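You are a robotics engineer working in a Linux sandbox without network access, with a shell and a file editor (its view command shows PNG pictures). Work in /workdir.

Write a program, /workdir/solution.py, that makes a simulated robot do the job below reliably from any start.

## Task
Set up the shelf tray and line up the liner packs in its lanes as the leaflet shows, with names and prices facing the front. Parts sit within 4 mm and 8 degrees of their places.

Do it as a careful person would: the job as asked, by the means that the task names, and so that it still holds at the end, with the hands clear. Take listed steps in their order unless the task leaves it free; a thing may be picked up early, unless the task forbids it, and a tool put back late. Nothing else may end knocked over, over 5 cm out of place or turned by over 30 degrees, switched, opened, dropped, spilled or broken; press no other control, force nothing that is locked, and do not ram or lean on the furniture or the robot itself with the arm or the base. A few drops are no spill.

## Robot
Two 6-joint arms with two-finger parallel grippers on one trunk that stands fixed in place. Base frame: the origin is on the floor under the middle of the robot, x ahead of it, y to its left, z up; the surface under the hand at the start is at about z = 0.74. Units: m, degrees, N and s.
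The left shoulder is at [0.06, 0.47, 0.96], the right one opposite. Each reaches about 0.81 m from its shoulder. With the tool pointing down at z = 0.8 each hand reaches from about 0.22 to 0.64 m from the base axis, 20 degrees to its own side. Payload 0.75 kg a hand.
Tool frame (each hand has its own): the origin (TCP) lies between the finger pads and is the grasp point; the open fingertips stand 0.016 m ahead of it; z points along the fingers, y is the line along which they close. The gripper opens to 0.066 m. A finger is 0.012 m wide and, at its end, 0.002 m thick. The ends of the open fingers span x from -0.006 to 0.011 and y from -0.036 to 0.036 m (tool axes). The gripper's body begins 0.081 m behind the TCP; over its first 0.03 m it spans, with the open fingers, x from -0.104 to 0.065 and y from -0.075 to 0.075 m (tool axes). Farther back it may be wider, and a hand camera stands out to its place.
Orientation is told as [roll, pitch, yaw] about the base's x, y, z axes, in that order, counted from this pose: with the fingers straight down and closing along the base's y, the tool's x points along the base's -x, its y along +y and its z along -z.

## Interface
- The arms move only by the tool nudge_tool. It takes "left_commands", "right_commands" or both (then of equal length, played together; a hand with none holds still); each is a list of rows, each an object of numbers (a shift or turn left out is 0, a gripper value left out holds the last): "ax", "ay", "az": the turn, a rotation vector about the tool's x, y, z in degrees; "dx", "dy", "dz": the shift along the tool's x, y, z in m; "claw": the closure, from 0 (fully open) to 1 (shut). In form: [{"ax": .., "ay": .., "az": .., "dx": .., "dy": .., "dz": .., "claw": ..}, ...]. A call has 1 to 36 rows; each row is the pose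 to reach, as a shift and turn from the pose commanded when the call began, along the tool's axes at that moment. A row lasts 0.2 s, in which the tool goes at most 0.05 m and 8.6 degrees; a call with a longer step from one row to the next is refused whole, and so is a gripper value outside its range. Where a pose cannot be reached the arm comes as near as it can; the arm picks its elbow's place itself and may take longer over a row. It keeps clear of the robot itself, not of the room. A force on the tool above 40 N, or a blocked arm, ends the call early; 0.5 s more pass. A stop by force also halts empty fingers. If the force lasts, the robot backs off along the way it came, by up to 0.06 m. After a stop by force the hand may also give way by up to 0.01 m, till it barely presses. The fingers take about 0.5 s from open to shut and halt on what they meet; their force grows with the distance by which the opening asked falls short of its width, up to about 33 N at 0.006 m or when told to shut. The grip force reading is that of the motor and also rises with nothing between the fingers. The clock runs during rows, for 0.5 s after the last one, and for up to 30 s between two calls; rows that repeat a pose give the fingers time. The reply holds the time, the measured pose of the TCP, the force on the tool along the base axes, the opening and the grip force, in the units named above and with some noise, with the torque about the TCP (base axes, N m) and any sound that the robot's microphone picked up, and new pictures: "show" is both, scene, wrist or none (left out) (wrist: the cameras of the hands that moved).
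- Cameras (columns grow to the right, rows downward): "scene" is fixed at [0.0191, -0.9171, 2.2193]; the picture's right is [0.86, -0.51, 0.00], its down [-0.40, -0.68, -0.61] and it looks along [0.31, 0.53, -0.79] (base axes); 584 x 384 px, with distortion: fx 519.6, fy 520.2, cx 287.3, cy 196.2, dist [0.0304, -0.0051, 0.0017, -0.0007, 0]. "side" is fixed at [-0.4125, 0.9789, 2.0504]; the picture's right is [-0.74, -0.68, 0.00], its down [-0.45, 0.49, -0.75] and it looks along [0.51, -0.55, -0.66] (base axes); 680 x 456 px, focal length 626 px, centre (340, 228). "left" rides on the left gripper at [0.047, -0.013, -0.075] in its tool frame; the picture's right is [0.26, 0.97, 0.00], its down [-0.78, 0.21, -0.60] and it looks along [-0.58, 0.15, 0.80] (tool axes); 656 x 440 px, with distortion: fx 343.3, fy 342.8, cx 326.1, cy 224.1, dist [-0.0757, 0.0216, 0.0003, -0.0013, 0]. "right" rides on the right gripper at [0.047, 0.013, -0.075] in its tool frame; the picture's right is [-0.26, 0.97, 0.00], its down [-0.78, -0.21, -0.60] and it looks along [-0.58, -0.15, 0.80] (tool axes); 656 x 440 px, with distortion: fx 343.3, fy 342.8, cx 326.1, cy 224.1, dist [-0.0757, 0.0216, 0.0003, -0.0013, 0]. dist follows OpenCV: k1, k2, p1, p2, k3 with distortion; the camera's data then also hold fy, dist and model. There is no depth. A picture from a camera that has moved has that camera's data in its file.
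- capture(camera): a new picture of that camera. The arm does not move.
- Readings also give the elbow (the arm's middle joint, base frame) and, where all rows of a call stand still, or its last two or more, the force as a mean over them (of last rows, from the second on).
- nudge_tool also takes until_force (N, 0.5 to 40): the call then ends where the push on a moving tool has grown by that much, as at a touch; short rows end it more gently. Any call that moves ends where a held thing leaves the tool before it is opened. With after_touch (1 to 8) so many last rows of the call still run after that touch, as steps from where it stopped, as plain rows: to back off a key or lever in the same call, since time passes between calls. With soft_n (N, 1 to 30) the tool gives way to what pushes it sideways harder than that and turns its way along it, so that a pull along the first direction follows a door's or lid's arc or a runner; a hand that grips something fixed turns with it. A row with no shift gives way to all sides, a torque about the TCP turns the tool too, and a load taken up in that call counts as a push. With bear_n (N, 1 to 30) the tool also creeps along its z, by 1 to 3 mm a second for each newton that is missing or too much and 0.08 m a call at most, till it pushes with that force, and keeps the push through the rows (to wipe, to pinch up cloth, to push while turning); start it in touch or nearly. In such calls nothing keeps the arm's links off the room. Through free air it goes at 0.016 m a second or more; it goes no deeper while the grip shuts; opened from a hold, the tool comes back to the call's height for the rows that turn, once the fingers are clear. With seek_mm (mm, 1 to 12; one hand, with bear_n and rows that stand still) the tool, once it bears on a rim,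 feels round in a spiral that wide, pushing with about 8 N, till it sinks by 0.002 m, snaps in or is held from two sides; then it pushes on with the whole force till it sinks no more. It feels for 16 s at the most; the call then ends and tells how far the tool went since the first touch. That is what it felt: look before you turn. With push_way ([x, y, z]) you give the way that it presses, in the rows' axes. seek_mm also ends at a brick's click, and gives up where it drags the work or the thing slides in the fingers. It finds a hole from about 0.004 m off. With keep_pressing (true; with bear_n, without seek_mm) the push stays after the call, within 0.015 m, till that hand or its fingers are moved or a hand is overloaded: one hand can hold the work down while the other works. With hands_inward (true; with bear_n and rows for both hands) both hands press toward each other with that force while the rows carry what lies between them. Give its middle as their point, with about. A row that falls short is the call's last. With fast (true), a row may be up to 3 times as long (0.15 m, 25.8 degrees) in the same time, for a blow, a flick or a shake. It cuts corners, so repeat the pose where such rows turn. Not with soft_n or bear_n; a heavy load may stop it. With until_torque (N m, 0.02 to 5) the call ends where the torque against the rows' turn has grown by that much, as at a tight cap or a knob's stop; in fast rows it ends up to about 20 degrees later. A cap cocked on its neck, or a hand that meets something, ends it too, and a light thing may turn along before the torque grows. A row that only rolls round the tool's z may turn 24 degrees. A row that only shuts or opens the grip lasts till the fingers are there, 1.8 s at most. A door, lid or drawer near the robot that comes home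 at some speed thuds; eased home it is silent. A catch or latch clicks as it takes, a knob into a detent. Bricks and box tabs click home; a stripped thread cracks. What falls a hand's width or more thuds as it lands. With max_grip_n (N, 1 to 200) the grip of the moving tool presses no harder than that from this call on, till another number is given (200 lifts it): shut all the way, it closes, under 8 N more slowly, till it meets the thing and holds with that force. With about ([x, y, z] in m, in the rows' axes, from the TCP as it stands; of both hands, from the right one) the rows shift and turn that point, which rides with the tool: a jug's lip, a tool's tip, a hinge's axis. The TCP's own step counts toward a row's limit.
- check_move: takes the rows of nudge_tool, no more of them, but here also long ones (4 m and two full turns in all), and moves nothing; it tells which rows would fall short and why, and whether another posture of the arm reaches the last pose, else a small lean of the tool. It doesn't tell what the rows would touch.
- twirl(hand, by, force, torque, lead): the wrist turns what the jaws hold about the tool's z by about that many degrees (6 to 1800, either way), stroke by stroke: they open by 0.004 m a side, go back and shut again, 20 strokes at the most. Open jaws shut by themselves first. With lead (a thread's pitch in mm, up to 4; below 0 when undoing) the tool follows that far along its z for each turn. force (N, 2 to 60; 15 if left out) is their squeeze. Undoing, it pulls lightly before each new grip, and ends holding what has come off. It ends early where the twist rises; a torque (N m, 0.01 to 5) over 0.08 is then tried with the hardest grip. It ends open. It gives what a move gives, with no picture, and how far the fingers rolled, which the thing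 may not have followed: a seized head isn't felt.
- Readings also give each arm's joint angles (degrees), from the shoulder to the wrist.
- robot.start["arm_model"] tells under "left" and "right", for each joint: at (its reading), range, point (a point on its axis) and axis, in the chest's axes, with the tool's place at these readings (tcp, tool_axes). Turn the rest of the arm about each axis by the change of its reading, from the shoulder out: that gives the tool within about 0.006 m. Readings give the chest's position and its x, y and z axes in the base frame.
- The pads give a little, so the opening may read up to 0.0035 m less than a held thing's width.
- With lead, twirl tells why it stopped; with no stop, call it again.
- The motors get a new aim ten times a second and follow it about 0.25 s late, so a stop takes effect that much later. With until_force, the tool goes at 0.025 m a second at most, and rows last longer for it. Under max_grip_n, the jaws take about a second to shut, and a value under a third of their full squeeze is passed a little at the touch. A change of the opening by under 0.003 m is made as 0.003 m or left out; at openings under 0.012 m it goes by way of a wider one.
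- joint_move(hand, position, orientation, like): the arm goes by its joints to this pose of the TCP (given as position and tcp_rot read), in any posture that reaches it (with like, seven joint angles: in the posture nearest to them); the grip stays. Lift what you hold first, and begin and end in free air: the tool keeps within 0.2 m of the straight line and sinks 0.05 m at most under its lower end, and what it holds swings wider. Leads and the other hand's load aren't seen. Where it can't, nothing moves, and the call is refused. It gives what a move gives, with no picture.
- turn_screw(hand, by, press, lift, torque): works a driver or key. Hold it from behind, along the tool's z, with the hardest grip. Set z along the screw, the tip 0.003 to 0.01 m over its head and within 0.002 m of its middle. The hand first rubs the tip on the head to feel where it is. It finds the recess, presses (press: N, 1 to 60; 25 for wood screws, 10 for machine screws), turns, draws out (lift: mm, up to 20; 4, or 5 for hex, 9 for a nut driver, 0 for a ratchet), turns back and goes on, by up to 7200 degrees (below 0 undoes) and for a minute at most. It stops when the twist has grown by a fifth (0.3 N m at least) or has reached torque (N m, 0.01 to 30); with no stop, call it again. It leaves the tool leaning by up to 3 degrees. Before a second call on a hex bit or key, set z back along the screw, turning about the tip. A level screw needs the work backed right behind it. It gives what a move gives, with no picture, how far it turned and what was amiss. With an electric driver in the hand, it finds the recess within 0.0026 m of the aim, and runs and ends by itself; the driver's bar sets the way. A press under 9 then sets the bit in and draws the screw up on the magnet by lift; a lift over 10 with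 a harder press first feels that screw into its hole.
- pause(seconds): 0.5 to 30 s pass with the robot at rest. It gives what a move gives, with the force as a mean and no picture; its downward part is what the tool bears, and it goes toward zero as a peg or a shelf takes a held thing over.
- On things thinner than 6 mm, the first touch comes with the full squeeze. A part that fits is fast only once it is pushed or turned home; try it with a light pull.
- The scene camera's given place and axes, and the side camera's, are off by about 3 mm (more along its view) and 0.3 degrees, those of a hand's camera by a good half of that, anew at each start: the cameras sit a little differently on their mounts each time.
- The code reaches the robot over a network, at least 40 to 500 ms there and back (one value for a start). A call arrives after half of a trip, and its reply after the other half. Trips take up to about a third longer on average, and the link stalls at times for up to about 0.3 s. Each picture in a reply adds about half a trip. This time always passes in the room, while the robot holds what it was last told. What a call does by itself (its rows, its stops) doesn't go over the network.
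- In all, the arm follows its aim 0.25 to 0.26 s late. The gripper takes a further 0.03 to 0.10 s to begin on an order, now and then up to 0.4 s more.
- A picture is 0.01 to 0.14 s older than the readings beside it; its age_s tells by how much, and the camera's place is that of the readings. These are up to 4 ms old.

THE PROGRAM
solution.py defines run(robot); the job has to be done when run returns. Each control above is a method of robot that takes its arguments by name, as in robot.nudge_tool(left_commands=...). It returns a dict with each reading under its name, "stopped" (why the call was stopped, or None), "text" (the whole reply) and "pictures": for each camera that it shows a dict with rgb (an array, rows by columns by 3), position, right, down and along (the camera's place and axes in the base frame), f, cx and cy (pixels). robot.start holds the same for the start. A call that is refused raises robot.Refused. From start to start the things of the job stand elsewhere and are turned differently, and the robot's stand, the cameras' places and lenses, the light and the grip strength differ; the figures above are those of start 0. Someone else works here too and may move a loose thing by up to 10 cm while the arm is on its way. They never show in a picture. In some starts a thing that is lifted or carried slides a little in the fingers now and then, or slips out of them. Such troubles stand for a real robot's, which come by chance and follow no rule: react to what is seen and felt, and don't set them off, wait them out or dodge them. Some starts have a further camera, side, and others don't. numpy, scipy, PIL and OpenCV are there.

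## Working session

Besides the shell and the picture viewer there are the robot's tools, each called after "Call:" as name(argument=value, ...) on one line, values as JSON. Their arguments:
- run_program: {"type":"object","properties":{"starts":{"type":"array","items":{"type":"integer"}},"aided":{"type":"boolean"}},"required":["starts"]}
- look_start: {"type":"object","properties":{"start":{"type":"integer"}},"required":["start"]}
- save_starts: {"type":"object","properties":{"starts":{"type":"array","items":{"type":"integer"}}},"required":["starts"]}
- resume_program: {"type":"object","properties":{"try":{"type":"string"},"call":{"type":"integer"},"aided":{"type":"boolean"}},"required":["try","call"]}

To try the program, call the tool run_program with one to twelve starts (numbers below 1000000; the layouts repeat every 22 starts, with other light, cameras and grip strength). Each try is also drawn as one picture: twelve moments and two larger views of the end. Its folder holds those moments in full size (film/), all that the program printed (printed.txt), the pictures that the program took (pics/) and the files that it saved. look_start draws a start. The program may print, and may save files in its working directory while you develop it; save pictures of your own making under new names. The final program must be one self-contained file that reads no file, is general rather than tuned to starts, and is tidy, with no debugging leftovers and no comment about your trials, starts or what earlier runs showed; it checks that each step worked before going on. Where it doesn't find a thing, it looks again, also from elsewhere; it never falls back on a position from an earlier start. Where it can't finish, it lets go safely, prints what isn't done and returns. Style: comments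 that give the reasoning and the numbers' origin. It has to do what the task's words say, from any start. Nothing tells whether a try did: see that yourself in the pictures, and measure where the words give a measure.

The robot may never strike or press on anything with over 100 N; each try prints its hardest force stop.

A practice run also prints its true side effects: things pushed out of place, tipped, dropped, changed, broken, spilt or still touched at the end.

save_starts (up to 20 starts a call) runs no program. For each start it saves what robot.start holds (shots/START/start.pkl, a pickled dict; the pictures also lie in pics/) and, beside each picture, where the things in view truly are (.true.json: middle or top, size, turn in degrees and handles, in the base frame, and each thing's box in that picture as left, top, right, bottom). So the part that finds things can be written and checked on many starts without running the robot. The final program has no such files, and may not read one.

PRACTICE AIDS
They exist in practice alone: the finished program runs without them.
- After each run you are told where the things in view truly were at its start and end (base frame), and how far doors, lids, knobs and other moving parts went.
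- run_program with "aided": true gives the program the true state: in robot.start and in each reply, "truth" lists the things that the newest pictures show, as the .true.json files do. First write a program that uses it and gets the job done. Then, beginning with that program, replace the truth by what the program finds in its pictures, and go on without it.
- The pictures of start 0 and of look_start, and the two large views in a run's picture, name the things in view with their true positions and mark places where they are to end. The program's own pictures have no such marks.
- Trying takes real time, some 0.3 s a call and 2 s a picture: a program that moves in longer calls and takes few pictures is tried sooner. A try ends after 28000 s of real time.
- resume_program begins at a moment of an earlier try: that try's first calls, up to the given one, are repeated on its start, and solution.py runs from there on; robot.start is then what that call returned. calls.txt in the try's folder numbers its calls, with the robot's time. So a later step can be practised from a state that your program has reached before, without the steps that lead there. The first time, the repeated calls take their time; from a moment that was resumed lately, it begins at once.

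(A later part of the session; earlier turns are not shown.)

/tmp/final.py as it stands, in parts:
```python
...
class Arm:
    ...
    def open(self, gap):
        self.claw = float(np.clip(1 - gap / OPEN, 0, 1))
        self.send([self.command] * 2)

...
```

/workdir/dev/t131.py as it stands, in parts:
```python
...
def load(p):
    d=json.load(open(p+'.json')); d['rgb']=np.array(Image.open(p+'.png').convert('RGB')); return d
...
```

Call:
run_program(starts=[131,132,133,134,135,136,137,138,139,140,141,142], aided=true)

```text
start 131: the program ran to its end; ended at 1856 s after 742 calls; force stops 0; side effects: none; picture: runs/055_start131/film.png
truly, at the start (base frame, m): lane divider middle [0.588, -0.11, 0.769], turned -90.0 degrees; lane divider middle [0.588, -0.16, 0.769], turned -90.0 degrees; lane divider middle [0.588, -0.21, 0.769], turned -90.0 degrees; tall back plate middle [0.588, -0.264, 0.783], turned 0.0 degrees; low front fence middle [0.588, -0.32, 0.767], turned 0.0 degrees; plain liner pack middle [0.658, 0.425, 0.778], turned -86.0 degrees; plain liner pack middle [0.658, 0.215, 0.778], turned -86.0 degrees; plain liner pack middle [0.553, 0.32, 0.778], turned -90.0 degrees; plain liner pack middle [0.448, 0.32, 0.778], turned -93.0 degrees; price ticket middle [0.418, -0.26, 0.766], turned -90.0 degrees; rose liner pack middle [0.658, 0.32, 0.778], turned -96.0 degrees; rose liner pack middle [0.553, 0.425, 0.778], turned -92.0 degrees; rose liner pack middle [0.553, 0.215, 0.778], turned -91.0 degrees; rose liner pack middle [0.448, 0.215, 0.778], turned -96.0 degrees; price ticket middle [0.418, -0.15, 0.766], turned -90.0 degrees; shelf tray middle [0.55, 0.05, 0.757], turned -90.0 degrees
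truly, at the end (base frame, m): lane divider middle [0.557, 0.049, 0.775], turned -90.0 degrees; lane divider middle [0.558, 0.137, 0.775], turned -90.0 degrees; lane divider middle [0.556, -0.039, 0.775], turned -90.0 degrees; tall back plate middle [0.687, 0.047, 0.789], turned 90.0 degrees; low front fence middle [0.429, 0.049, 0.773], turned 90.0 degrees; plain liner pack middle [0.529, 0.092, 0.784], turned -90.0 degrees; plain liner pack middle [0.469, 0.092, 0.784], turned -90.0 degrees; plain liner pack middle [0.644, 0.091, 0.784], turned -90.0 degrees; plain liner pack middle [0.587, 0.092, 0.784], turned -90.0 degrees; price ticket middle [0.414, 0.094, 0.772], turned -90.0 degrees; rose liner pack middle [0.469, 0.007, 0.784], turned -90.0 degrees; rose liner pack middle [0.587, 0.004, 0.784], turned -90.0 degrees; rose liner pack middle [0.645, 0.003, 0.784], turned -90.0 degrees; rose liner pack middle [0.527, 0.004, 0.784], turned -90.0 degrees; price ticket middle [0.413, 0.005, 0.772], turned -90.0 degrees; security tag middle [0.248, -0.64, 0.75], turned -110.0 degrees
All parts are in their places.
calls 742 time 1856.0 cpu 67

start 132: the program ran to its end; ended at 2024 s after 778 calls; force stops 0; side effects: none; picture: runs/055_start132/film.png
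truly, at the start (base frame, m): lane divider middle [0.588, -0.11, 0.769], turned -90.0 degrees; lane divider middle [0.588, -0.16, 0.769], turned -90.0 degrees; lane divider middle [0.588, -0.21, 0.769], turned -90.0 degrees; tall back plate middle [0.588, -0.264, 0.783], turned 0.0 degrees; low front fence middle [0.588, -0.32, 0.767], turned 0.0 degrees; plain liner pack middle [0.641, 0.423, 0.778], turned -109.0 degrees; plain liner pack middle [0.658, 0.215, 0.778], turned -86.0 degrees; plain liner pack middle [0.553, 0.32, 0.778], turned -90.0 degrees; plain liner pack middle [0.434, 0.328, 0.778], turned 33.0 degrees; price ticket middle [0.418, -0.26, 0.766], turned -90.0 degrees; rose liner pack middle [0.658, 0.32, 0.778], turned -96.0 degrees; rose liner pack middle [0.553, 0.425, 0.778], turned -92.0 degrees; rose liner pack middle [0.553, 0.215, 0.778], turned -91.0 degrees; rose liner pack middle [0.448, 0.215, 0.778], turned -96.0 degrees; price ticket middle [0.418, -0.15, 0.766], turned -90.0 degrees; shelf tray middle [0.55, 0.05, 0.757], turned -90.0 degrees
truly, at the end (base frame, m): lane divider middle [0.558, 0.049, 0.775], turned -90.0 degrees; lane divider middle [0.558, 0.137, 0.775], turned -90.0 degrees; lane divider middle [0.557, -0.039, 0.775], turned -90.0 degrees; tall back plate middle [0.687, 0.048, 0.789], turned 90.0 degrees; low front fence middle [0.43, 0.05, 0.773], turned 90.0 degrees; plain liner pack middle [0.527, 0.094, 0.784], turned -90.0 degrees; plain liner pack middle [0.47, 0.094, 0.784], turned -90.0 degrees; plain liner pack middle [0.646, 0.092, 0.784], turned -90.0 degrees; plain liner pack middle [0.587, 0.094, 0.784], turned -90.0 degrees; price ticket middle [0.414, 0.095, 0.772], turned -90.0 degrees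; rose liner pack middle [0.469, 0.006, 0.784], turned -90.0 degrees; rose liner pack middle [0.529, 0.005, 0.784], turned -90.0 degrees; rose liner pack middle [0.646, 0.006, 0.784], turned -90.0 degrees; rose liner pack middle [0.587, 0.004, 0.784], turned -90.0 degrees; price ticket middle [0.414, 0.006, 0.772], turned -90.0 degrees; security tag middle [0.248, -0.64, 0.75], turned -110.0 degrees
All parts are in their places.
calls 778 time 2024.1 cpu 74

start 133: the program ran to its end; ended at 2080 s after 838 calls; force stops 0; side effects: none; picture: runs/055_start133/film.png
truly, at the start (base frame, m): lane divider middle [0.588, -0.16, 0.769], turned -90.0 degrees; lane divider middle [0.588, -0.21, 0.769], turned -90.0 degrees; lane divider middle [0.588, -0.26, 0.769], turned -90.0 degrees; tall back plate middle [0.588, -0.314, 0.783], turned 0.0 degrees; low front fence middle [0.588, -0.37, 0.767], turned 0.0 degrees; plain liner pack middle [0.656, 0.391, 0.778], turned 136.0 degrees; plain liner pack middle [0.658, 0.165, 0.778], turned -86.0 degrees; plain liner pack middle [0.561, 0.28, 0.778], turned 83.0 degrees; plain liner pack middle [0.448, 0.27, 0.778], turned -93.0 degrees; price ticket middle [0.418, -0.31, 0.766], turned -90.0 degrees; rose liner pack middle [0.658, 0.27, 0.778], turned -96.0 degrees; rose liner pack middle [0.569, 0.384, 0.778], turned 87.0 degrees; rose liner pack middle [0.553, 0.165, 0.778], turned -91.0 degrees; rose liner pack middle [0.448, 0.165, 0.778], turned -96.0 degrees; price ticket middle [0.418, -0.2, 0.766], turned -90.0 degrees; shelf tray middle [0.55, 0.0, 0.757], turned -90.0 degrees
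truly, at the end (base frame, m): lane divider middle [0.559, 0.089, 0.775], turned -90.0 degrees; lane divider middle [0.56, 0.002, 0.775], turned -90.0 degrees; lane divider middle [0.558, -0.086, 0.775], turned -90.0 degrees; tall back plate middle [0.688, 0.002, 0.789], turned 90.0 degrees; low front fence middle [0.431, 0.001, 0.773], turned -90.0 degrees; plain liner pack middle [0.528, 0.044, 0.784], turned -90.0 degrees; plain liner pack middle [0.47, 0.046, 0.784], turned -90.0 degrees; plain liner pack middle [0.59, 0.045, 0.784], turned -90.0 degrees; plain liner pack middle [0.646, 0.044, 0.784], turned -89.0 degrees; price ticket middle [0.415, 0.046, 0.772], turned -90.0 degrees; rose liner pack middle [0.472, -0.043, 0.784], turned -90.0 degrees; rose liner pack middle [0.647, -0.043, 0.784], turned -90.0 degrees; rose liner pack middle [0.529, -0.042, 0.784], turned -90.0 degrees; rose liner pack middle [0.588, -0.042, 0.784], turned -90.0 degrees; price ticket middle [0.415, -0.043, 0.772], turned -90.0 degrees; security tag middle [0.248, -0.69, 0.75], turned -110.0 degrees
[277] FORGET plain pack[445,269,748,-93] 
All parts are in their places.
calls 838 time 2079.4 cpu 76

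start 134: the program ran to its end; ended at 1781 s after 761 calls; force stops 0; side effects: none; picture: runs/055_start134/film.png
truly, at the start (base frame, m): lane divider middle [0.588, -0.16, 0.769], turned -90.0 degrees; lane divider middle [0.588, -0.21, 0.769], turned -90.0 degrees; lane divider middle [0.588, -0.26, 0.769], turned -90.0 degrees; tall back plate middle [0.588, -0.314, 0.783], turned 0.0 degrees; low front fence middle [0.588, -0.37, 0.767], turned 0.0 degrees; plain liner pack middle [0.658, 0.375, 0.778], turned -86.0 degrees; plain liner pack middle [0.666, 0.16, 0.778], turned -168.0 degrees; plain liner pack middle [0.557, 0.26, 0.778], turned 127.0 degrees; plain liner pack middle [0.461, 0.273, 0.778], turned -119.0 degrees; price ticket middle [0.418, -0.31, 0.766], turned -90.0 degrees; rose liner pack middle [0.658, 0.27, 0.778], turned -96.0 degrees; rose liner pack middle [0.57, 0.392, 0.778], turned 134.0 degrees; rose liner pack middle [0.553, 0.165, 0.778], turned -91.0 degrees; rose liner pack middle [0.448, 0.165, 0.778], turned -96.0 degrees; price ticket middle [0.418, -0.2, 0.766], turned -90.0 degrees; shelf tray middle [0.55, 0.0, 0.757], turned -90.0 degrees
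truly, at the end (base frame, m): lane divider middle [0.557, 0.091, 0.775], turned -89.0 degrees; lane divider middle [0.557, 0.002, 0.775], turned -89.0 degrees; lane divider middle [0.558, -0.086, 0.775], turned -89.0 degrees; tall back plate middle [0.687, 0.004, 0.789], turned 91.0 degrees; low front fence middle [0.43, 0.0, 0.773], turned 91.0 degrees; plain liner pack middle [0.528, 0.045, 0.784], turned -89.0 degrees; plain liner pack middle [0.469, 0.045, 0.784], turned -89.0 degrees; plain liner pack middle [0.585, 0.045, 0.784], turned -89.0 degrees; plain liner pack middle [0.645, 0.047, 0.784], turned -89.0 degrees; price ticket middle [0.414, 0.044, 0.772], turned -89.0 degrees; rose liner pack middle [0.469, -0.042, 0.784], turned -89.0 degrees; rose liner pack middle [0.647, -0.041, 0.784], turned -89.0 degrees; rose liner pack middle [0.53, -0.043, 0.784], turned -89.0 degrees; rose liner pack middle [0.589, -0.043, 0.784], turned -89.0 degrees; price ticket middle [0.414, -0.043, 0.772], turned -89.0 degrees; security tag middle [0.248, -0.69, 0.75], turned -110.0 degrees
All parts are in their places.
calls 761 time 1780.9 cpu 85

start 135: the program ran to its end; ended at 2210 s after 860 calls; force stops 0; side effects: none; picture: runs/055_start135/film.png
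truly, at the start (base frame, m): lane divider middle [0.588, -0.16, 0.769], turned -90.0 degrees; lane divider middle [0.588, -0.21, 0.769], turned -90.0 degrees; lane divider middle [0.588, -0.26, 0.769], turned -90.0 degrees; tall back plate middle [0.588, -0.314, 0.783], turned 0.0 degrees; low front fence middle [0.588, -0.37, 0.767], turned 0.0 degrees; plain liner pack middle [0.658, 0.375, 0.778], turned -86.0 degrees; plain liner pack middle [0.658, 0.165, 0.778], turned -86.0 degrees; plain liner pack middle [0.553, 0.27, 0.778], turned -90.0 degrees; plain liner pack middle [0.448, 0.27, 0.778], turned -93.0 degrees; price ticket middle [0.418, -0.31, 0.766], turned -90.0 degrees; rose liner pack middle [0.658, 0.27, 0.778], turned -96.0 degrees; rose liner pack middle [0.553, 0.375, 0.778], turned -92.0 degrees; rose liner pack middle [0.552, 0.145, 0.778], turned 173.0 degrees; rose liner pack middle [0.448, 0.165, 0.778], turned -96.0 degrees; price ticket middle [0.418, -0.2, 0.766], turned -90.0 degrees; shelf tray middle [0.55, 0.0, 0.757], turned -90.0 degrees
truly, at the end (base frame, m): lane divider middle [0.559, 0.085, 0.775], turned -90.0 degrees; lane divider middle [0.558, -0.002, 0.775], turned -90.0 degrees; lane divider middle [0.557, -0.091, 0.775], turned -90.0 degrees; tall back plate middle [0.688, -0.004, 0.789], turned 90.0 degrees; low front fence middle [0.431, -0.002, 0.773], turned 90.0 degrees; plain liner pack middle [0.53, 0.04, 0.784], turned -90.0 degrees; plain liner pack middle [0.47, 0.042, 0.784], turned -90.0 degrees; plain liner pack middle [0.587, 0.041, 0.784], turned -90.0 degrees; plain liner pack middle [0.647, 0.039, 0.784], turned -90.0 degrees; price ticket middle [0.415, 0.043, 0.772], turned -90.0 degrees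; rose liner pack middle [0.529, -0.045, 0.784], turned -90.0 degrees; rose liner pack middle [0.646, -0.048, 0.784], turned -90.0 degrees; rose liner pack middle [0.472, -0.048, 0.784], turned -90.0 degrees; rose liner pack middle [0.588, -0.048, 0.784], turned -90.0 degrees; price ticket middle [0.415, -0.046, 0.772], turned -90.0 degrees; security tag middle [0.248, -0.69, 0.75], turned -110.0 degrees
All parts are in their places.
calls 860 time 2209.7 cpu 71

start 136: the program ran to its end; ended at 2327 s after 870 calls; force stops 0; side effects: none; picture: runs/055_start136/film.png
truly, at the start (base frame, m): lane divider middle [0.588, -0.11, 0.769], turned -90.0 degrees; lane divider middle [0.588, -0.16, 0.769], turned -90.0 degrees; lane divider middle [0.588, -0.21, 0.769], turned -90.0 degrees; tall back plate middle [0.588, -0.264, 0.783], turned 0.0 degrees; low front fence middle [0.588, -0.32, 0.767], turned 0.0 degrees; plain liner pack middle [0.658, 0.425, 0.778], turned -86.0 degrees; plain liner pack middle [0.632, 0.226, 0.778], turned -176.0 degrees; plain liner pack middle [0.568, 0.319, 0.778], turned -156.0 degrees; plain liner pack middle [0.434, 0.328, 0.778], turned -120.0 degrees; price ticket middle [0.418, -0.26, 0.766], turned -90.0 degrees; rose liner pack middle [0.658, 0.32, 0.778], turned -96.0 degrees; rose liner pack middle [0.542, 0.444, 0.778], turned -37.0 degrees; rose liner pack middle [0.553, 0.215, 0.778], turned -91.0 degrees; rose liner pack middle [0.448, 0.215, 0.778], turned -96.0 degrees; price ticket middle [0.418, -0.15, 0.766], turned -90.0 degrees; shelf tray middle [0.55, 0.05, 0.757], turned -90.0 degrees
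truly, at the end (base frame, m): lane divider middle [0.558, 0.051, 0.775], turned -90.0 degrees; lane divider middle [0.557, 0.139, 0.775], turned -90.0 degrees; lane divider middle [0.557, -0.037, 0.775], turned -90.0 degrees; tall back plate middle [0.687, 0.051, 0.789], turned 90.0 degrees; low front fence middle [0.43, 0.049, 0.773], turned 90.0 degrees; plain liner pack middle [0.469, 0.095, 0.784], turned -89.0 degrees; plain liner pack middle [0.53, 0.094, 0.784], turned -89.0 degrees; plain liner pack middle [0.587, 0.093, 0.784], turned -89.0 degrees; plain liner pack middle [0.647, 0.095, 0.784], turned -89.0 degrees; price ticket middle [0.414, 0.095, 0.772], turned -90.0 degrees; rose liner pack middle [0.47, 0.005, 0.784], turned -90.0 degrees; rose liner pack middle [0.588, 0.006, 0.784], turned -89.0 degrees; rose liner pack middle [0.647, 0.005, 0.784], turned -90.0 degrees; rose liner pack middle [0.53, 0.008, 0.784], turned -89.0 degrees; price ticket middle [0.414, 0.006, 0.772], turned -90.0 degrees; security tag middle [0.248, -0.64, 0.75], turned -110.0 degrees
[172] !! stopped: stopped in row 9 (right hand): the held thing left the tool; the commanded pose is now the measured one
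[172] FORGET divider[594,-111,834,0] held
[555] FORGET rose pack[453,215,748,-97] 
All parts are in their places.
calls 870 time 2326.6 cpu 89

start 137: the program ran to its end; ended at 1968 s after 789 calls; force stops 0; side effects: none; picture: runs/055_start137/film.png
truly, at the start (base frame, m): lane divider middle [0.588, -0.11, 0.769], turned -90.0 degrees; lane divider middle [0.588, -0.16, 0.769], turned -90.0 degrees; lane divider middle [0.588, -0.21, 0.769], turned -90.0 degrees; tall back plate middle [0.588, -0.264, 0.783], turned 0.0 degrees; low front fence middle [0.588, -0.32, 0.767], turned 0.0 degrees; plain liner pack middle [0.658, 0.425, 0.778], turned -86.0 degrees; plain liner pack middle [0.64, 0.22, 0.778], turned 49.0 degrees; plain liner pack middle [0.553, 0.329, 0.778], turned -44.0 degrees; plain liner pack middle [0.448, 0.32, 0.778], turned -93.0 degrees; price ticket middle [0.418, -0.26, 0.766], turned -90.0 degrees; rose liner pack middle [0.675, 0.312, 0.778], turned -169.0 degrees; rose liner pack middle [0.553, 0.425, 0.778], turned -92.0 degrees; rose liner pack middle [0.553, 0.215, 0.778], turned -91.0 degrees; rose liner pack middle [0.448, 0.215, 0.778], turned -96.0 degrees; price ticket middle [0.418, -0.15, 0.766], turned -90.0 degrees; shelf tray middle [0.55, 0.05, 0.757], turned -90.0 degrees
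truly, at the end (base frame, m): lane divider middle [0.559, 0.138, 0.775], turned -90.0 degrees; lane divider middle [0.559, 0.049, 0.775], turned -90.0 degrees; lane divider middle [0.557, -0.039, 0.775], turned -90.0 degrees; tall back plate middle [0.687, 0.048, 0.789], turned 90.0 degrees; low front fence middle [0.43, 0.049, 0.773], turned 90.0 degrees; plain liner pack middle [0.529, 0.091, 0.784], turned -90.0 degrees; plain liner pack middle [0.471, 0.094, 0.784], turned -90.0 degrees; plain liner pack middle [0.647, 0.092, 0.784], turned -90.0 degrees; plain liner pack middle [0.587, 0.091, 0.784], turned -90.0 degrees; price ticket middle [0.414, 0.093, 0.772], turned -90.0 degrees; rose liner pack middle [0.47, 0.005, 0.784], turned -90.0 degrees; rose liner pack middle [0.645, 0.003, 0.784], turned -90.0 degrees; rose liner pack middle [0.528, 0.003, 0.784], turned -90.0 degrees; rose liner pack middle [0.589, 0.004, 0.784], turned -90.0 degrees; price ticket middle [0.414, 0.005, 0.772], turned -90.0 degrees; security tag middle [0.248, -0.64, 0.75], turned -110.0 degrees
All parts are in their places.
calls 789 time 1968.0 cpu 74

start 138: the program ran to its end; ended at 2665 s after 1070 calls; force stops 0; side effects: none; picture: runs/055_start138/film.png
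truly, at the start (base frame, m): lane divider middle [0.588, -0.11, 0.769], turned -90.0 degrees; lane divider middle [0.588, -0.16, 0.769], turned -90.0 degrees; lane divider middle [0.588, -0.21, 0.769], turned -90.0 degrees; tall back plate middle [0.588, -0.264, 0.783], turned 0.0 degrees; low front fence middle [0.588, -0.32, 0.767], turned 0.0 degrees; plain liner pack middle [0.658, 0.425, 0.778], turned -86.0 degrees; plain liner pack middle [0.658, 0.215, 0.778], turned -86.0 degrees; plain liner pack middle [0.553, 0.32, 0.778], turned -90.0 degrees; plain liner pack middle [0.448, 0.32, 0.778], turned -93.0 degrees; price ticket middle [0.418, -0.26, 0.766], turned -90.0 degrees; rose liner pack middle [0.658, 0.32, 0.778], turned -96.0 degrees; rose liner pack middle [0.553, 0.425, 0.778], turned -92.0 degrees; rose liner pack middle [0.572, 0.226, 0.778], turned -149.0 degrees; rose liner pack middle [0.448, 0.215, 0.778], turned -96.0 degrees; price ticket middle [0.418, -0.15, 0.766], turned -90.0 degrees; shelf tray middle [0.55, 0.05, 0.757], turned -90.0 degrees
truly, at the end (base frame, m): lane divider middle [0.557, 0.048, 0.775], turned -90.0 degrees; lane divider middle [0.557, -0.042, 0.775], turned -90.0 degrees; lane divider middle [0.558, 0.135, 0.775], turned -90.0 degrees; tall back plate middle [0.686, 0.046, 0.789], turned 90.0 degrees; low front fence middle [0.429, 0.048, 0.773], turned 90.0 degrees; plain liner pack middle [0.529, 0.093, 0.784], turned -90.0 degrees; plain liner pack middle [0.471, 0.093, 0.784], turned -89.0 degrees; plain liner pack middle [0.588, 0.092, 0.784], turned -89.0 degrees; plain liner pack middle [0.645, 0.091, 0.784], turned -90.0 degrees; price ticket middle [0.414, 0.087, 0.778], turned 90.0 degrees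; rose liner pack middle [0.469, 0.003, 0.784], turned -90.0 degrees; rose liner pack middle [0.588, 0.003, 0.784], turned -90.0 degrees; rose liner pack middle [0.528, 0.003, 0.784], turned -90.0 degrees; rose liner pack middle [0.645, 0.003, 0.784], turned -90.0 degrees; price ticket middle [0.418, -0.15, 0.766], turned -90.0 degrees; security tag middle [0.248, -0.64, 0.75], turned -110.0 degrees
[311] FORGET plain pack[545,324,748,-90] 
[374] !! stopped: stopped in row 6 (left hand): the held thing left the tool; the commanded pose is now the measured one
[374] FORGET plain pack[653,431,824,-86] held
[869] FORGET plain ticket[406,97,755,-90] 
[938] FREE HANDS after Stuck('no plain ticket is to be seen')
[1003] FREE HANDS after Stuck('no plain ticket is to be seen')
[1067] FREE HANDS after Stuck('no plain ticket is to be seen')
Not finished: no plain ticket is to be seen.
Not in place: plain ticket, rose ticket.
calls 1070 time 2665.3 cpu 100

start 139: the program ran to its end; ended at 2028 s after 859 calls; force stops 0; side effects: none; picture: runs/055_start139/film.png
truly, at the start (base frame, m): lane divider middle [0.588, -0.11, 0.769], turned -90.0 degrees; lane divider middle [0.588, -0.16, 0.769], turned -90.0 degrees; lane divider middle [0.588, -0.21, 0.769], turned -90.0 degrees; tall back plate middle [0.588, -0.264, 0.783], turned 0.0 degrees; low front fence middle [0.588, -0.32, 0.767], turned 0.0 degrees; plain liner pack middle [0.658, 0.425, 0.778], turned -86.0 degrees; plain liner pack middle [0.645, 0.198, 0.778], turned 9.0 degrees; plain liner pack middle [0.553, 0.32, 0.778], turned -90.0 degrees; plain liner pack middle [0.448, 0.32, 0.778], turned -93.0 degrees; price ticket middle [0.418, -0.26, 0.766], turned -90.0 degrees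; rose liner pack middle [0.658, 0.32, 0.778], turned -96.0 degrees; rose liner pack middle [0.55, 0.444, 0.778], turned 5.0 degrees; rose liner pack middle [0.553, 0.215, 0.778], turned -91.0 degrees; rose liner pack middle [0.448, 0.215, 0.778], turned -96.0 degrees; price ticket middle [0.418, -0.15, 0.766], turned -90.0 degrees
truly, at the end (base frame, m): lane divider middle [0.558, 0.05, 0.775], turned -90.0 degrees; lane divider middle [0.557, 0.139, 0.775], turned -90.0 degrees; lane divider middle [0.556, -0.038, 0.775], turned -90.0 degrees; tall back plate middle [0.687, 0.049, 0.789], turned 90.0 degrees; low front fence middle [0.429, 0.049, 0.773], turned 90.0 degrees; plain liner pack middle [0.471, 0.092, 0.784], turned -90.0 degrees; plain liner pack middle [0.527, 0.092, 0.784], turned -89.0 degrees; plain liner pack middle [0.588, 0.093, 0.784], turned -90.0 degrees; plain liner pack middle [0.645, 0.093, 0.784], turned -90.0 degrees; price ticket middle [0.413, 0.093, 0.772], turned -90.0 degrees; rose liner pack middle [0.468, 0.005, 0.784], turned -89.0 degrees; rose liner pack middle [0.526, 0.005, 0.784], turned -90.0 degrees; rose liner pack middle [0.644, 0.004, 0.784], turned -90.0 degrees; rose liner pack middle [0.586, 0.005, 0.784], turned -89.0 degrees; price ticket middle [0.413, 0.005, 0.772], turned -90.0 degrees; security tag middle [0.248, -0.64, 0.75], turned -110.0 degrees
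[310] FORGET plain pack[548,321,748,-90] 
All parts are in their places.
calls 859 time 2028.1 cpu 88

start 140: the program ran to its end; ended at 1833 s after 774 calls; force stops 0; side effects: none; picture: runs/055_start140/film.png
truly, at the start (base frame, m): lane divider middle [0.588, -0.11, 0.769], turned -90.0 degrees; lane divider middle [0.588, -0.16, 0.769], turned -90.0 degrees; lane divider middle [0.588, -0.21, 0.769], turned -90.0 degrees; tall back plate middle [0.588, -0.264, 0.783], turned 0.0 degrees; low front fence middle [0.588, -0.32, 0.767], turned 0.0 degrees; plain liner pack middle [0.657, 0.414, 0.778], turned -101.0 degrees; plain liner pack middle [0.658, 0.215, 0.778], turned -86.0 degrees; plain liner pack middle [0.54, 0.328, 0.778], turned 13.0 degrees; plain liner pack middle [0.448, 0.32, 0.778], turned -93.0 degrees; price ticket middle [0.418, -0.26, 0.766], turned -90.0 degrees; rose liner pack middle [0.658, 0.32, 0.778], turned -96.0 degrees; rose liner pack middle [0.553, 0.425, 0.778], turned -92.0 degrees; rose liner pack middle [0.553, 0.215, 0.778], turned -91.0 degrees; rose liner pack middle [0.448, 0.215, 0.778], turned -96.0 degrees; price ticket middle [0.418, -0.15, 0.766], turned -90.0 degrees; shelf tray middle [0.55, 0.05, 0.757], turned -90.0 degrees
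truly, at the end (base frame, m): lane divider middle [0.557, 0.051, 0.775], turned -90.0 degrees; lane divider middle [0.558, -0.037, 0.775], turned -90.0 degrees; lane divider middle [0.558, 0.138, 0.775], turned -90.0 degrees; tall back plate middle [0.687, 0.051, 0.789], turned 90.0 degrees; low front fence middle [0.43, 0.05, 0.773], turned 90.0 degrees; plain liner pack middle [0.529, 0.095, 0.784], turned -89.0 degrees; plain liner pack middle [0.47, 0.094, 0.784], turned -89.0 degrees; plain liner pack middle [0.587, 0.094, 0.784], turned -89.0 degrees; plain liner pack middle [0.646, 0.094, 0.784], turned -89.0 degrees; price ticket middle [0.414, 0.095, 0.772], turned -90.0 degrees; rose liner pack middle [0.469, 0.007, 0.784], turned -90.0 degrees; rose liner pack middle [0.645, 0.005, 0.784], turned -89.0 degrees; rose liner pack middle [0.528, 0.006, 0.784], turned -90.0 degrees; rose liner pack middle [0.587, 0.008, 0.784], turned -89.0 degrees; price ticket middle [0.414, 0.007, 0.772], turned -90.0 degrees; security tag middle [0.248, -0.64, 0.75], turned -110.0 degrees
[275] FORGET plain pack[442,324,748,-93] 
All parts are in their places.
calls 774 time 1833.0 cpu 73

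start 141: the program ran to its end; ended at 2018 s after 830 calls; force stops 0; side effects: none; picture: runs/055_start141/film.png
truly, at the start (base frame, m): lane divider middle [0.588, -0.11, 0.769], turned -90.0 degrees; lane divider middle [0.588, -0.16, 0.769], turned -90.0 degrees; lane divider middle [0.588, -0.21, 0.769], turned -90.0 degrees; tall back plate middle [0.588, -0.264, 0.783], turned 0.0 degrees; low front fence middle [0.588, -0.32, 0.767], turned 0.0 degrees; plain liner pack middle [0.658, 0.425, 0.778], turned -86.0 degrees; plain liner pack middle [0.633, 0.197, 0.778], turned -174.0 degrees; plain liner pack middle [0.553, 0.32, 0.778], turned -90.0 degrees; plain liner pack middle [0.448, 0.32, 0.778], turned -93.0 degrees; price ticket middle [0.418, -0.26, 0.766], turned -90.0 degrees; rose liner pack middle [0.647, 0.301, 0.778], turned -177.0 degrees; rose liner pack middle [0.553, 0.425, 0.778], turned -92.0 degrees; rose liner pack middle [0.553, 0.215, 0.778], turned -91.0 degrees; rose liner pack middle [0.448, 0.215, 0.778], turned -96.0 degrees; price ticket middle [0.418, -0.15, 0.766], turned -90.0 degrees; shelf tray middle [0.55, 0.05, 0.757], turned -90.0 degrees
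truly, at the end (base frame, m): lane divider middle [0.557, 0.051, 0.775], turned -90.0 degrees; lane divider middle [0.558, -0.037, 0.775], turned -90.0 degrees; lane divider middle [0.558, 0.139, 0.775], turned -90.0 degrees; tall back plate middle [0.687, 0.051, 0.789], turned 90.0 degrees; low front fence middle [0.43, 0.05, 0.773], turned 90.0 degrees; plain liner pack middle [0.469, 0.094, 0.784], turned -90.0 degrees; plain liner pack middle [0.528, 0.094, 0.784], turned -90.0 degrees; plain liner pack middle [0.645, 0.093, 0.784], turned -89.0 degrees; plain liner pack middle [0.587, 0.094, 0.784], turned -90.0 degrees; price ticket middle [0.414, 0.095, 0.772], turned -90.0 degrees; rose liner pack middle [0.47, 0.006, 0.784], turned -89.0 degrees; rose liner pack middle [0.529, 0.006, 0.784], turned -90.0 degrees; rose liner pack middle [0.588, 0.006, 0.784], turned -90.0 degrees; rose liner pack middle [0.646, 0.008, 0.784], turned -90.0 degrees; price ticket middle [0.414, 0.006, 0.772], turned -90.0 degrees; security tag middle [0.248, -0.64, 0.75], turned -110.0 degrees
[419] FORGET rose pack[446,213,748,-97] 
All parts are in their places.
calls 830 time 2017.9 cpu 76

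start 142: the program ran to its end; ended at 1710 s after 764 calls; force stops 0; side effects: none; picture: runs/055_start142/film.png
truly, at the start (base frame, m): lane divider middle [0.588, -0.11, 0.769], turned -90.0 degrees; lane divider middle [0.588, -0.16, 0.769], turned -90.0 degrees; lane divider middle [0.588, -0.21, 0.769], turned -90.0 degrees; tall back plate middle [0.588, -0.264, 0.783], turned 0.0 degrees; low front fence middle [0.588, -0.32, 0.767], turned 0.0 degrees; plain liner pack middle [0.658, 0.425, 0.778], turned -86.0 degrees; plain liner pack middle [0.658, 0.215, 0.778], turned -86.0 degrees; plain liner pack middle [0.562, 0.307, 0.778], turned -103.0 degrees; plain liner pack middle [0.432, 0.328, 0.778], turned -132.0 degrees; price ticket middle [0.418, -0.26, 0.766], turned -90.0 degrees; rose liner pack middle [0.658, 0.32, 0.778], turned -96.0 degrees; rose liner pack middle [0.553, 0.425, 0.778], turned -92.0 degrees; rose liner pack middle [0.553, 0.215, 0.778], turned -91.0 degrees; rose liner pack middle [0.466, 0.226, 0.778], turned 121.0 degrees; price ticket middle [0.418, -0.15, 0.766], turned -90.0 degrees; shelf tray middle [0.55, 0.05, 0.757], turned -90.0 degrees
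truly, at the end (base frame, m): lane divider middle [0.553, 0.05, 0.775], turned -90.0 degrees; lane divider middle [0.553, 0.139, 0.775], turned -90.0 degrees; lane divider middle [0.552, -0.037, 0.775], turned -90.0 degrees; tall back plate middle [0.681, 0.05, 0.789], turned 90.0 degrees; low front fence middle [0.424, 0.05, 0.773], turned 90.0 degrees; plain liner pack middle [0.523, 0.093, 0.784], turned -89.0 degrees; plain liner pack middle [0.464, 0.093, 0.784], turned -90.0 degrees; plain liner pack middle [0.582, 0.093, 0.784], turned -90.0 degrees; plain liner pack middle [0.641, 0.094, 0.784], turned -89.0 degrees; price ticket middle [0.408, 0.093, 0.772], turned -90.0 degrees; rose liner pack middle [0.465, 0.005, 0.784], turned -89.0 degrees; rose liner pack middle [0.641, 0.006, 0.784], turned -90.0 degrees; rose liner pack middle [0.523, 0.005, 0.784], turned -90.0 degrees; rose liner pack middle [0.582, 0.005, 0.784], turned -90.0 degrees; price ticket middle [0.409, 0.005, 0.772], turned -90.0 degrees; security tag middle [0.248, -0.64, 0.75], turned -110.0 degrees
All parts are in their places.
calls 764 time 1709.6 cpu 74
```

```bash
cd /workdir && awk -F'[][]' '$2>=835 && $2<=880' runs/055_start138/say.txt | cut -c1-190; sed -n 8,34p src/c_models.py; python3 - <<'E'
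import pickle
log=pickle.load(open('/workdir/runs/055_start138/log.pkl','rb'))
for k in range(838,872):
    n,kw,r=log[k]
    t=[(t['centre'],t['yaw'],t.get('tilt')) for t in r.get('truth',[]) if 'ticket' in t['name'] and t['centre'][1]>-.1 or 'ticket' in t['name'] and t['centre'][1]<-.2] if r.get('pictures') else ''
    h='left' if 'left_commands' in kw else 'right'
    print(k,n,kw.get('camera',h[0]),r.get(h+'_position'),r.get(h+'_finger_gap'),r.get(h+'_force'),t)
E
```

```text
[850]     fit plain ticket BAD 0.83 n=10 moved [-0.  -0.1 -0.2  0.  -0.3  0. ] sd [2.1 0.9 1.7 1.2 1.9 0.5]
[850]     fit plain ticket BAD 0.82 n=9 moved [ 0.1  0.  -0.8  0.1 -0.9  0. ] sd [3.9 1.1 2.9 1.2 3.6 0.5]
[850]    measure l False plain ticket[406,99,761,-90] held true-est [  7.6 -12.6  -0.5] yaw 90.0 tilt 12
[863]     fit plain ticket BAD 0.00 n=0 moved [0. 0. 0. 0. 0. 0.] sd [2.  3.  0.5 4.  0.2 0.7]
[863]     fit plain ticket BAD 0.00 n=0 moved [0. 0. 0. 0. 0. 0.] sd [2.  2.  5.  4.  4.  0.7]
[863]    measure l False plain ticket[406,96,753,-90]  true-est [ 8.1 -9.5  6.5] yaw 90.0 tilt 14
[865]     fit plain ticket BAD 0.44 n=8 moved [ 0.6  1.2  0.  -1.3  0.   0. ] sd [1.2 1.7 0.5 2.8 0.2 0.7]
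[865]     fit plain ticket BAD 0.39 n=7 moved [-0.   0.5  1.3 -1.5 -0.5  0. ] sd [1.8 1.2 3.4 2.5 2.8 0.7]
[865]    measure l False plain ticket[406,97,754,-90]  true-est [  8.1 -10.    6.5] yaw 90.0 tilt 14
[867]     fit plain ticket BAD 0.50 n=7 moved [ 0.4  1.5  0.  -1.   0.   0. ] sd [1.2 1.6 0.5 2.7 0.2 0.7]
[867]     fit plain ticket BAD 0.43 n=6 moved [ 0.3  0.3  1.7 -1.3  0.1 -0. ] sd [1.6 1.5 3.9 3.1 3.7 0.7]
[867]    measure l False plain ticket[406,96,754,-90]  true-est [ 8.  -9.1  6.5] yaw 90.0 tilt 14
[869]     fit plain ticket BAD 0.55 n=6 moved [-0.1  1.4  0.  -1.2 -0.   0. ] sd [1.9 1.5 0.5 2.6 0.2 0.7]
[869]     fit plain ticket BAD 0.46 n=6 moved [ 0.1  0.3  1.7 -1.3  0.  -0. ] sd [1.8 1.3 3.4 2.7 2.9 0.7]
[869]    measure l False plain ticket[406,97,753,-90]  true-est [ 8.3 -9.6  6.5] yaw 90.0 tilt 14
[869] FORGET plain ticket[406,97,755,-90] 
[869]   released plain ticket[406,97,755,-90] LOST
[871]     fit plain ticket BAD 0.07 n=1 moved [-0.9  1.   0.  -0.  -0.   0.2] sd [5.5 1.8 0.2 1.  0.1 4.5]
[877]     fit plain ticket BAD 0.00 n=0 moved [0. 0. 0. 0. 0. 0.] sd [14.6  2.9  0.2  1.   0.1  5. ]
[877]     fit plain ticket BAD 0.00 n=0 moved [0. 0. 0. 0. 0. 0.] sd [5.2 5.4 0.2 1.  0.1 6.6]
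[880]     fit plain ticket BAD 0.13 n=2 moved [ 1.7  0.9  0.  -0.   0.   2.6] sd [1.5 3.  0.2 1.  0.1 6.4]
[880]     fit plain ticket BAD 0.61 n=11 moved [-0.4 -7.2 -0.   0.2  0.  -6.1] sd [3.4 0.8 0.2 1.  0.1 1.6]
[880]     fit plain ticket BAD 0.69 n=9 moved [-0.  -0.3 -0.   0.  -0.   4.8] sd [8.8 1.  0.2 1.  0.1 3.3]
[880]     fit plain ticket BAD 0.50 n=10 moved [-0.1 -9.6 -0.   0.2 -0.   6.4] sd [4.2 0.8 0.2 1.  0.1 1.7]
[880]     fit plain ticket BAD 0.06 n=1 moved [ 0.7 -1.7 -0.   0.   0.  -1.5] sd [5.6 3.  0.2 1.  0.1 5.5]
[880]     fit plain ticket BAD 0.53 n=10 moved [-0.1 -9.4 -0.   0.1 -0.   5.6] sd [5.1 0.8 0.2 1.  0.1 1.9]
LANE = 88.4                     # from divider to divider
PACK_X = (96.5, 37.4, -21.7, -80.8)                     # measured in the leaflet's view from above
KINDS = {                       # length, thickness, height, colour
    "back plate": (192, 3, 70, "black"), "divider": (245, 3, 42, "teal"), "fence": (192, 3, 38, "yellow"),
    "plain ticket": (56, 3, 36, "plain"), "rose ticket": (56, 3, 36, "rose"),
    "plain pack": (73, 51, 59, "film"), "rose pack": (73, 51, 59, "film"),
}


def part_shape(kind, standing):
    """A part's solids; on the mat, the blocks of its stand and their shade hide a plate's lowest 10 mm."""
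    length, thickness, height, colour = KINDS[kind]
    x, y = np.array([-0.5, 0.5]) * length, np.array([-0.5, 0.5]) * thickness
    solids = [(box(x, y, (0, height)), colour)]
    if colour in ("teal", "yellow"):        # the lower edge is bevelled
        solids = [(np.r_[box(x, y / 5, (0,)), box(x, y, (5, height))], colour)]
    if colour == "black":       # its glossy top edge shows light or dark, so the outline is put halfway across it
        solids = [(np.r_[box(x, y, (0, height - 5)), box(x, (0,), (height,))], colour)]
    if colour == "plain":       # only its top edge and its printed face are lighter than the mat
        solids = [(box(x, y, (0, height)), "shade"), (box(x * 1.001, y * 1.01, (height, height + 0.1)), "white"),
                  (box(x * 1.001, (y[0] - 0.1, y[0]), (0, height - 0.1)), colour)]
    if standing and colour != "film":
        solids.append((box(x * 1.005, y * 1.2, (0, 10)), "film"))
    return Shape(solids)


SHAPES = {(kind, standing): part_shape(kind, standing) for kind in KINDS for standing in (False, True)}
838 nudge_tool r [0.4086, 0.0979, 0.7953] 0.0019 [14.1, 23.1, 2.4] 
839 capture left None None None [([0.414, 0.09, 0.78], 90.0, 9)]
840 nudge_tool r [0.4111, 0.0927, 0.8175] 0.0019 [11.0, 14.3, -1.5] 
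841 nudge_tool r [0.409, 0.0927, 0.8193] 0.0019 [-8.6, -10.7, -2.5] 
842 nudge_tool l [0.3752, 0.2364, 0.9524] 0.066 [-5.7, 0.8, -2.5] 
843 capture left None None None [([0.413, 0.085, 0.805], 91.0, 10)]
844 nudge_tool r [0.408, 0.0901, 0.8031] 0.0019 [1.0, 2.7, -2.1] 
845 nudge_tool r [0.4073, 0.0904, 0.8049] 0.0019 [-3.4, -4.7, -2.9] 
846 nudge_tool r [0.4088, 0.0913, 0.8053] 0.0019 [-1.9, -2.2, -2.7] 
847 nudge_tool r [0.4085, 0.0916, 0.8046] 0.0019 [11.4, 15.4, -2.8] 
848 nudge_tool r [0.409, 0.0921, 0.8069] 0.0019 [-0.9, -1.1, -2.7] 
849 nudge_tool r [0.4084, 0.0942, 0.7942] 0.0019 [-3.1, -2.5, 0.8] 
850 capture left None None None [([0.414, 0.086, 0.779], 90.0, 12)]
851 nudge_tool r [0.4108, 0.0942, 0.8232] 0.0019 [-14.9, -20.1, -1.7] 
852 nudge_tool r [0.41, 0.0941, 0.8241] 0.0019 [3.9, 6.4, -2.0] 
853 nudge_tool l [0.3781, 0.2371, 0.9567] 0.066 [9.1, -2.4, -0.3] 
854 capture left None None None [([0.414, 0.086, 0.809], 90.0, 13)]
855 nudge_tool r [0.4088, 0.0925, 0.8062] 0.0019 [14.8, 18.5, -1.5] 
856 nudge_tool r [0.4083, 0.0923, 0.8065] 0.0019 [9.5, 13.7, -0.4] 
857 nudge_tool r [0.4078, 0.0912, 0.8043] 0.0019 [-6.3, -8.2, -2.4] 
858 nudge_tool r [0.4086, 0.0948, 0.7935] 0.0019 [8.8, 13.2, 3.3] 
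859 capture left None None None [([0.414, 0.087, 0.779], 90.0, 13)]
860 nudge_tool r [0.4087, 0.0949, 0.7932] 0.006 [7.4, 12.0, 1.3] 
861 nudge_tool r [0.4097, 0.0953, 0.8181] 0.006 [4.7, 7.4, -0.9] 
862 nudge_tool r [0.4115, 0.0952, 0.8824] 0.006 [12.6, 16.0, 1.9] 
863 capture left None None None [([0.414, 0.087, 0.778], 90.0, 14)]
864 nudge_tool l [0.3738, 0.2387, 0.9308] 0.066 [-6.0, 0.1, -4.5] 
865 capture left None None None [([0.414, 0.087, 0.778], 90.0, 14)]
866 nudge_tool l [0.3161, 0.21, 1.056] 0.066 [-3.3, 0.9, -4.8] 
867 capture left None None None [([0.414, 0.087, 0.778], 90.0, 14)]
868 nudge_tool l [0.3369, 0.3057, 1.001] 0.066 [3.8, -1.2, -0.3] 
869 capture left None None None [([0.414, 0.087, 0.778], 90.0, 14)]
870 nudge_tool l [0.3389, 0.2398, 1.0284] 0.066 [-4.0, 0.3, -4.0] 
871 capture left None None None [([0.414, 0.087, 0.778], 90.0, 14)]
```

```bash
cd /workdir && awk -F'[][]' '$2>=800 && $2<=850' runs/055_start138/say.txt | cut -c1-190; python3 - <<'E'
import pickle
log=pickle.load(open('/workdir/runs/055_start138/log.pkl','rb'))
for k in range(812,840):
    n,kw,r=log[k]
    t=[(t['centre'],t['yaw'],t.get('tilt')) for t in r.get('truth',[]) if 'ticket' in t['name'] and (t['centre'][1]>-.1 or t['centre'][1]<-.2)] if r.get('pictures') else ''
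    h='left' if 'left_commands' in kw else 'right'
    print(k,n,kw.get('camera',h[0]),r.get(h+'_position'),r.get(h+'_tcp_rot'),r.get(h+'_finger_gap'),t)
E
grep -n "def tray_shape" -A22 src/c_models.py; sed -n 1,9p src/c_models.py; grep -n "def find_plates" -A45 src/e_find.py
```

```text
[801]  put at [-122.    -0.     8.5] tip [-57.5   0.   25.1] tilt 6 lean 0 cam -0.1
[805]     fit tray BAD 0.38 n=21 moved [ 0.1 -1.   0.1  0.  -0.  -0.3] sd [0.4 0.5 0.3 0.1 0.1 0.2]
[816]   released fence[419,51,754,90] true-est [ 8.7 -3.   0.5] yaw 90.0 tilt 5
[816] DONE fence [-1.1  2.7 -0.3 -1.6 -0.   0.2] TRUE [-1.  -1.   0.5] yaw 90.0 tilt 5 t 1990.3
[816] grasp R plain ticket[412,-263,748,90] tip [ 0.  0. 22.] tilt -30 lean 0 cam -0.5
[828]  put at [-136.8   44.2    5.5] tip [ 0.8 -0.  22.8] tilt -30 lean -0 cam -0.5
[850]     fit plain ticket BAD 0.83 n=10 moved [-0.  -0.1 -0.2  0.  -0.3  0. ] sd [2.1 0.9 1.7 1.2 1.9 0.5]
[850]     fit plain ticket BAD 0.82 n=9 moved [ 0.1  0.  -0.8  0.1 -0.9  0. ] sd [3.9 1.1 2.9 1.2 3.6 0.5]
[850]    measure l False plain ticket[406,99,761,-90] held true-est [  7.6 -12.6  -0.5] yaw 90.0 tilt 12
812 capture left None None None [([0.418, -0.26, 0.766], -90.0, 0)]
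813 nudge_tool r [0.4224, -0.0031, 0.8018] [-10.2, -6.0, 96.7] 0.006 
814 nudge_tool r [0.4227, -0.0027, 0.8245] [-10.2, -5.9, 96.6] 0.006 
815 nudge_tool r [0.4246, -0.0029, 0.8848] [-10.5, -5.9, 96.0] 0.006 
816 capture left None None None [([0.418, -0.26, 0.766], -90.0, 0)]
817 nudge_tool l [0.2993, 0.4994, 1.0305] [-0.2, 0.1, 0.3] 0.066 
818 nudge_tool r [0.4241, -0.0027, 0.8859] [-10.5, -5.9, 96.0] 0.066 
819 nudge_tool r [0.4628, -0.2991, 0.8655] [0.8, -4.2, 160.0] 0.066 
820 capture right None None None [([0.418, -0.26, 0.766], -90.0, 0)]
821 nudge_tool r [0.4318, -0.2719, 0.8654] [-21.9, 2.5, -0.8] 0.066 
822 nudge_tool r [0.4244, -0.2555, 0.8755] [1.0, -33.1, -85.3] 0.066 
823 nudge_tool r [0.4244, -0.2555, 0.8755] [1.1, -33.1, -85.3] 0.0238 
824 nudge_tool r [0.4248, -0.2547, 0.8145] [0.6, -32.8, -84.6] 0.0238 
825 nudge_tool r [0.4248, -0.2546, 0.7894] [0.7, -32.8, -84.6] 0.0238 
826 nudge_tool r [0.4249, -0.2545, 0.7895] [0.8, -32.7, -84.7] 0.0019 
827 nudge_tool r [0.4247, -0.2545, 0.8115] [0.9, -32.8, -85.0] 0.0019 
828 nudge_tool r [0.4239, -0.2555, 0.8771] [0.9, -33.1, -85.7] 0.0019 
829 nudge_tool r [0.4161, 0.0789, 0.8726] [-1.5, -25.1, 86.5] 0.0019 
830 nudge_tool r [0.4116, 0.0936, 0.8724] [-5.2, -27.3, 95.8] 0.0019 
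831 nudge_tool r [0.4103, 0.0932, 0.8159] [-4.9, -26.9, 96.5] 0.0019 
832 nudge_tool l [0.3742, 0.2363, 0.9499] [-37.6, -11.5, -24.0] 0.066 
833 capture left None None None [([0.414, 0.087, 0.798], 90.0, 1)]
834 nudge_tool r [0.4087, 0.0927, 0.8042] [-5.0, -27.0, 96.7] 0.0019 
835 nudge_tool r [0.4085, 0.0926, 0.8038] [-5.1, -27.0, 96.9] 0.0019 
836 nudge_tool r [0.4092, 0.0917, 0.8038] [-5.1, -26.7, 96.5] 0.0019 
837 nudge_tool r [0.408, 0.0916, 0.8036] [-4.9, -26.8, 96.6] 0.0019 
838 nudge_tool r [0.4086, 0.0979, 0.7953] [-5.5, -28.2, 96.8] 0.0019 
839 capture left None None None [([0.414, 0.09, 0.78], 90.0, 9)]
77:def tray_shape():
78-    def rail(x, y, bevel, bevel_height):
79-        inner = [(a + bevel, b - bevel) for a, b in (sorted(x), sorted(y))]
80-        return np.r_[box(x, y, (FLOOR, RAIL_TOP - bevel_height)), box(*inner, (RAIL_TOP,))], "rail"
81-
82-    def slot_floor(x, y):
83-        return box(x, y, (FLOOR, FLOOR + 0.5)), "rail"
84-
85-    solids = [(box((-145.7, 145.3), (-102, 102), (FLOOR - 0.1, FLOOR)), "white"),
86-              (box((-145.68, 145.28), (-101.98, 101.98), (0, FLOOR - 0.2)), "shade")]
87-    for x, y, half in ((BACK_X, 0, 97.5), (FENCE_X, 0, 97.5), (TICKET_X, LANE / 2, 29.3), (TICKET_X, -LANE / 2, 29.3)):
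88-        solids.append(slot_floor((x - 4, x + (10 if y else 4)), (y - half, y + half)))
89-        for s in (-1, 1):
90-            solids.append(rail((x + 2 * s, x + 5.85 * s), (y - half, y + half), 1.6, 2.5))
91-            solids.append(rail((x - 5.9, x + 5.9), (y + half * s, y + (half + 3.85) * s), 1.6, 2.5))
92-    for y, x in itertools.product((-LANE, 0, LANE), ((-116, -84.7), (100.5, 132))):
93-        solids.append(slot_floor(x, (y - 2, y + 2)))
94-        solids += [rail(x, (y + 1.8 * s, y + 4.75 * s), 1.3, 3.2) for s in (-1, 1)]
95-    return Shape(solids)
96-
97-
98-def mat_shape():
99-    """The mat, the table round it and the leaflet that leans behind it; origin in the middle of its top."""


# ---------------------------------------------------------------- the kit (mm, measured in close-up pictures)

MAT_TOP = 0.748                 # m; the mat is 8 mm thick and lies on the table
FLOOR, RAIL_TOP = 5.5, 17.6     # above the tray's underside
BACK_X, FENCE_X, TICKET_X = 137.9, -122.0, -136.8       # the cross slots, from the tray's middle
LANE = 88.4                     # from divider to divider
PACK_X = (96.5, 37.4, -21.7, -80.8)                     # measured in the leaflet's view from above
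163:def find_plates(view, scene, kinds):
164-    """Upright plates and tickets: a thin strip of ground above which all is in their colour, from foot to top."""
165-    plates, images = [], likeness(view, scene)
166-    grid = ground(view.eye(), (0.36, 0.36), 2 * MM, MAT_TOP)
167-    for kind in sorted(kinds, key=lambda kind: KINDS[kind][3] in ("black", "plain")):       # hues are surer than greys
168-        length, _, height, colour = KINDS[kind]
169-        image = cv2.dilate(images[colour].astype(np.float32), np.ones((3, 3)))
170-        heights = (height,) if colour == "plain" else (12, 0.7 * height, height)
171-        pixels = [view.project(grid + z * MM * Z) for z in heights]
172-        seen = np.all([view.shows(uv) for uv in pixels], 0)
173-        foot = np.min([sample(image, uv) for uv in pixels], 0)
174-        strips = cv2.morphologyEx(foot, cv2.MORPH_TOPHAT, np.ones((11, 11))) * seen
175-        for level in (0.45, 0.3, 0.15):
176-            count, pieces = cv2.connectedComponents((strips > level).astype(np.uint8))
177-            for k in np.nonzero(np.bincount(pieces.ravel(), minlength=count)[1:] > 0.4 * length)[0] + 1:
178-                plate = fit_strip(view, kind, grid[pieces == k][:, :2], scene + plates)
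179-                if plate and (shows_price(view, plate) if kind.endswith("ticket") else face_is(view, plate, images[colour])):
180-                    plates.append(plate)
181-    return plates
182-
183-
184-def fit_strip(view, kind, points, scene):
185-    """The plate that stands on a strip of ground, if its outline is there in the picture. Its -y faces the camera."""
186-    length = KINDS[kind][0]
187-    along = np.linalg.eigh(np.cov(points.T))[1][:, 1]
188-    offsets = (points - points.mean(0)) @ np.array([along, along[::-1] * (-1, 1)]).T
189-    seen, width = np.ptp(offsets, axis=0) / MM
190-    middle = points.mean(0) + along * (offsets[:, 0].min() + offsets[:, 0].max()) / 2
191-    along *= np.sign(along[::-1] * (-1, 1) @ (middle - view.eye()[:2]))
192-    plate = Part(kind, flat(*middle, MAT_TOP, np.arctan2(*along[::-1]) / DEG))
193-    known = scene[:1] + [thing for thing in scene if isinstance(thing, Part)]       # the tray comes first
194-    if not (0.65 * length < seen < length + 25 and width < 22) or clearance([plate], known) < 2 * MM:
195-        return None
196-    prior = spread((3 + abs(length - seen) / 2, 2 + width / 4, 0.2), (1, 0.1, 400 / seen))
197-    fit = Fit(view, [plate], scene + [plate], plate, prior, least=0.75)
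198-    return plate if fit.good and fit.covariance[0, 0] < (2 * MM) ** 2 and clearance([plate], known) > 2 * MM else None
```

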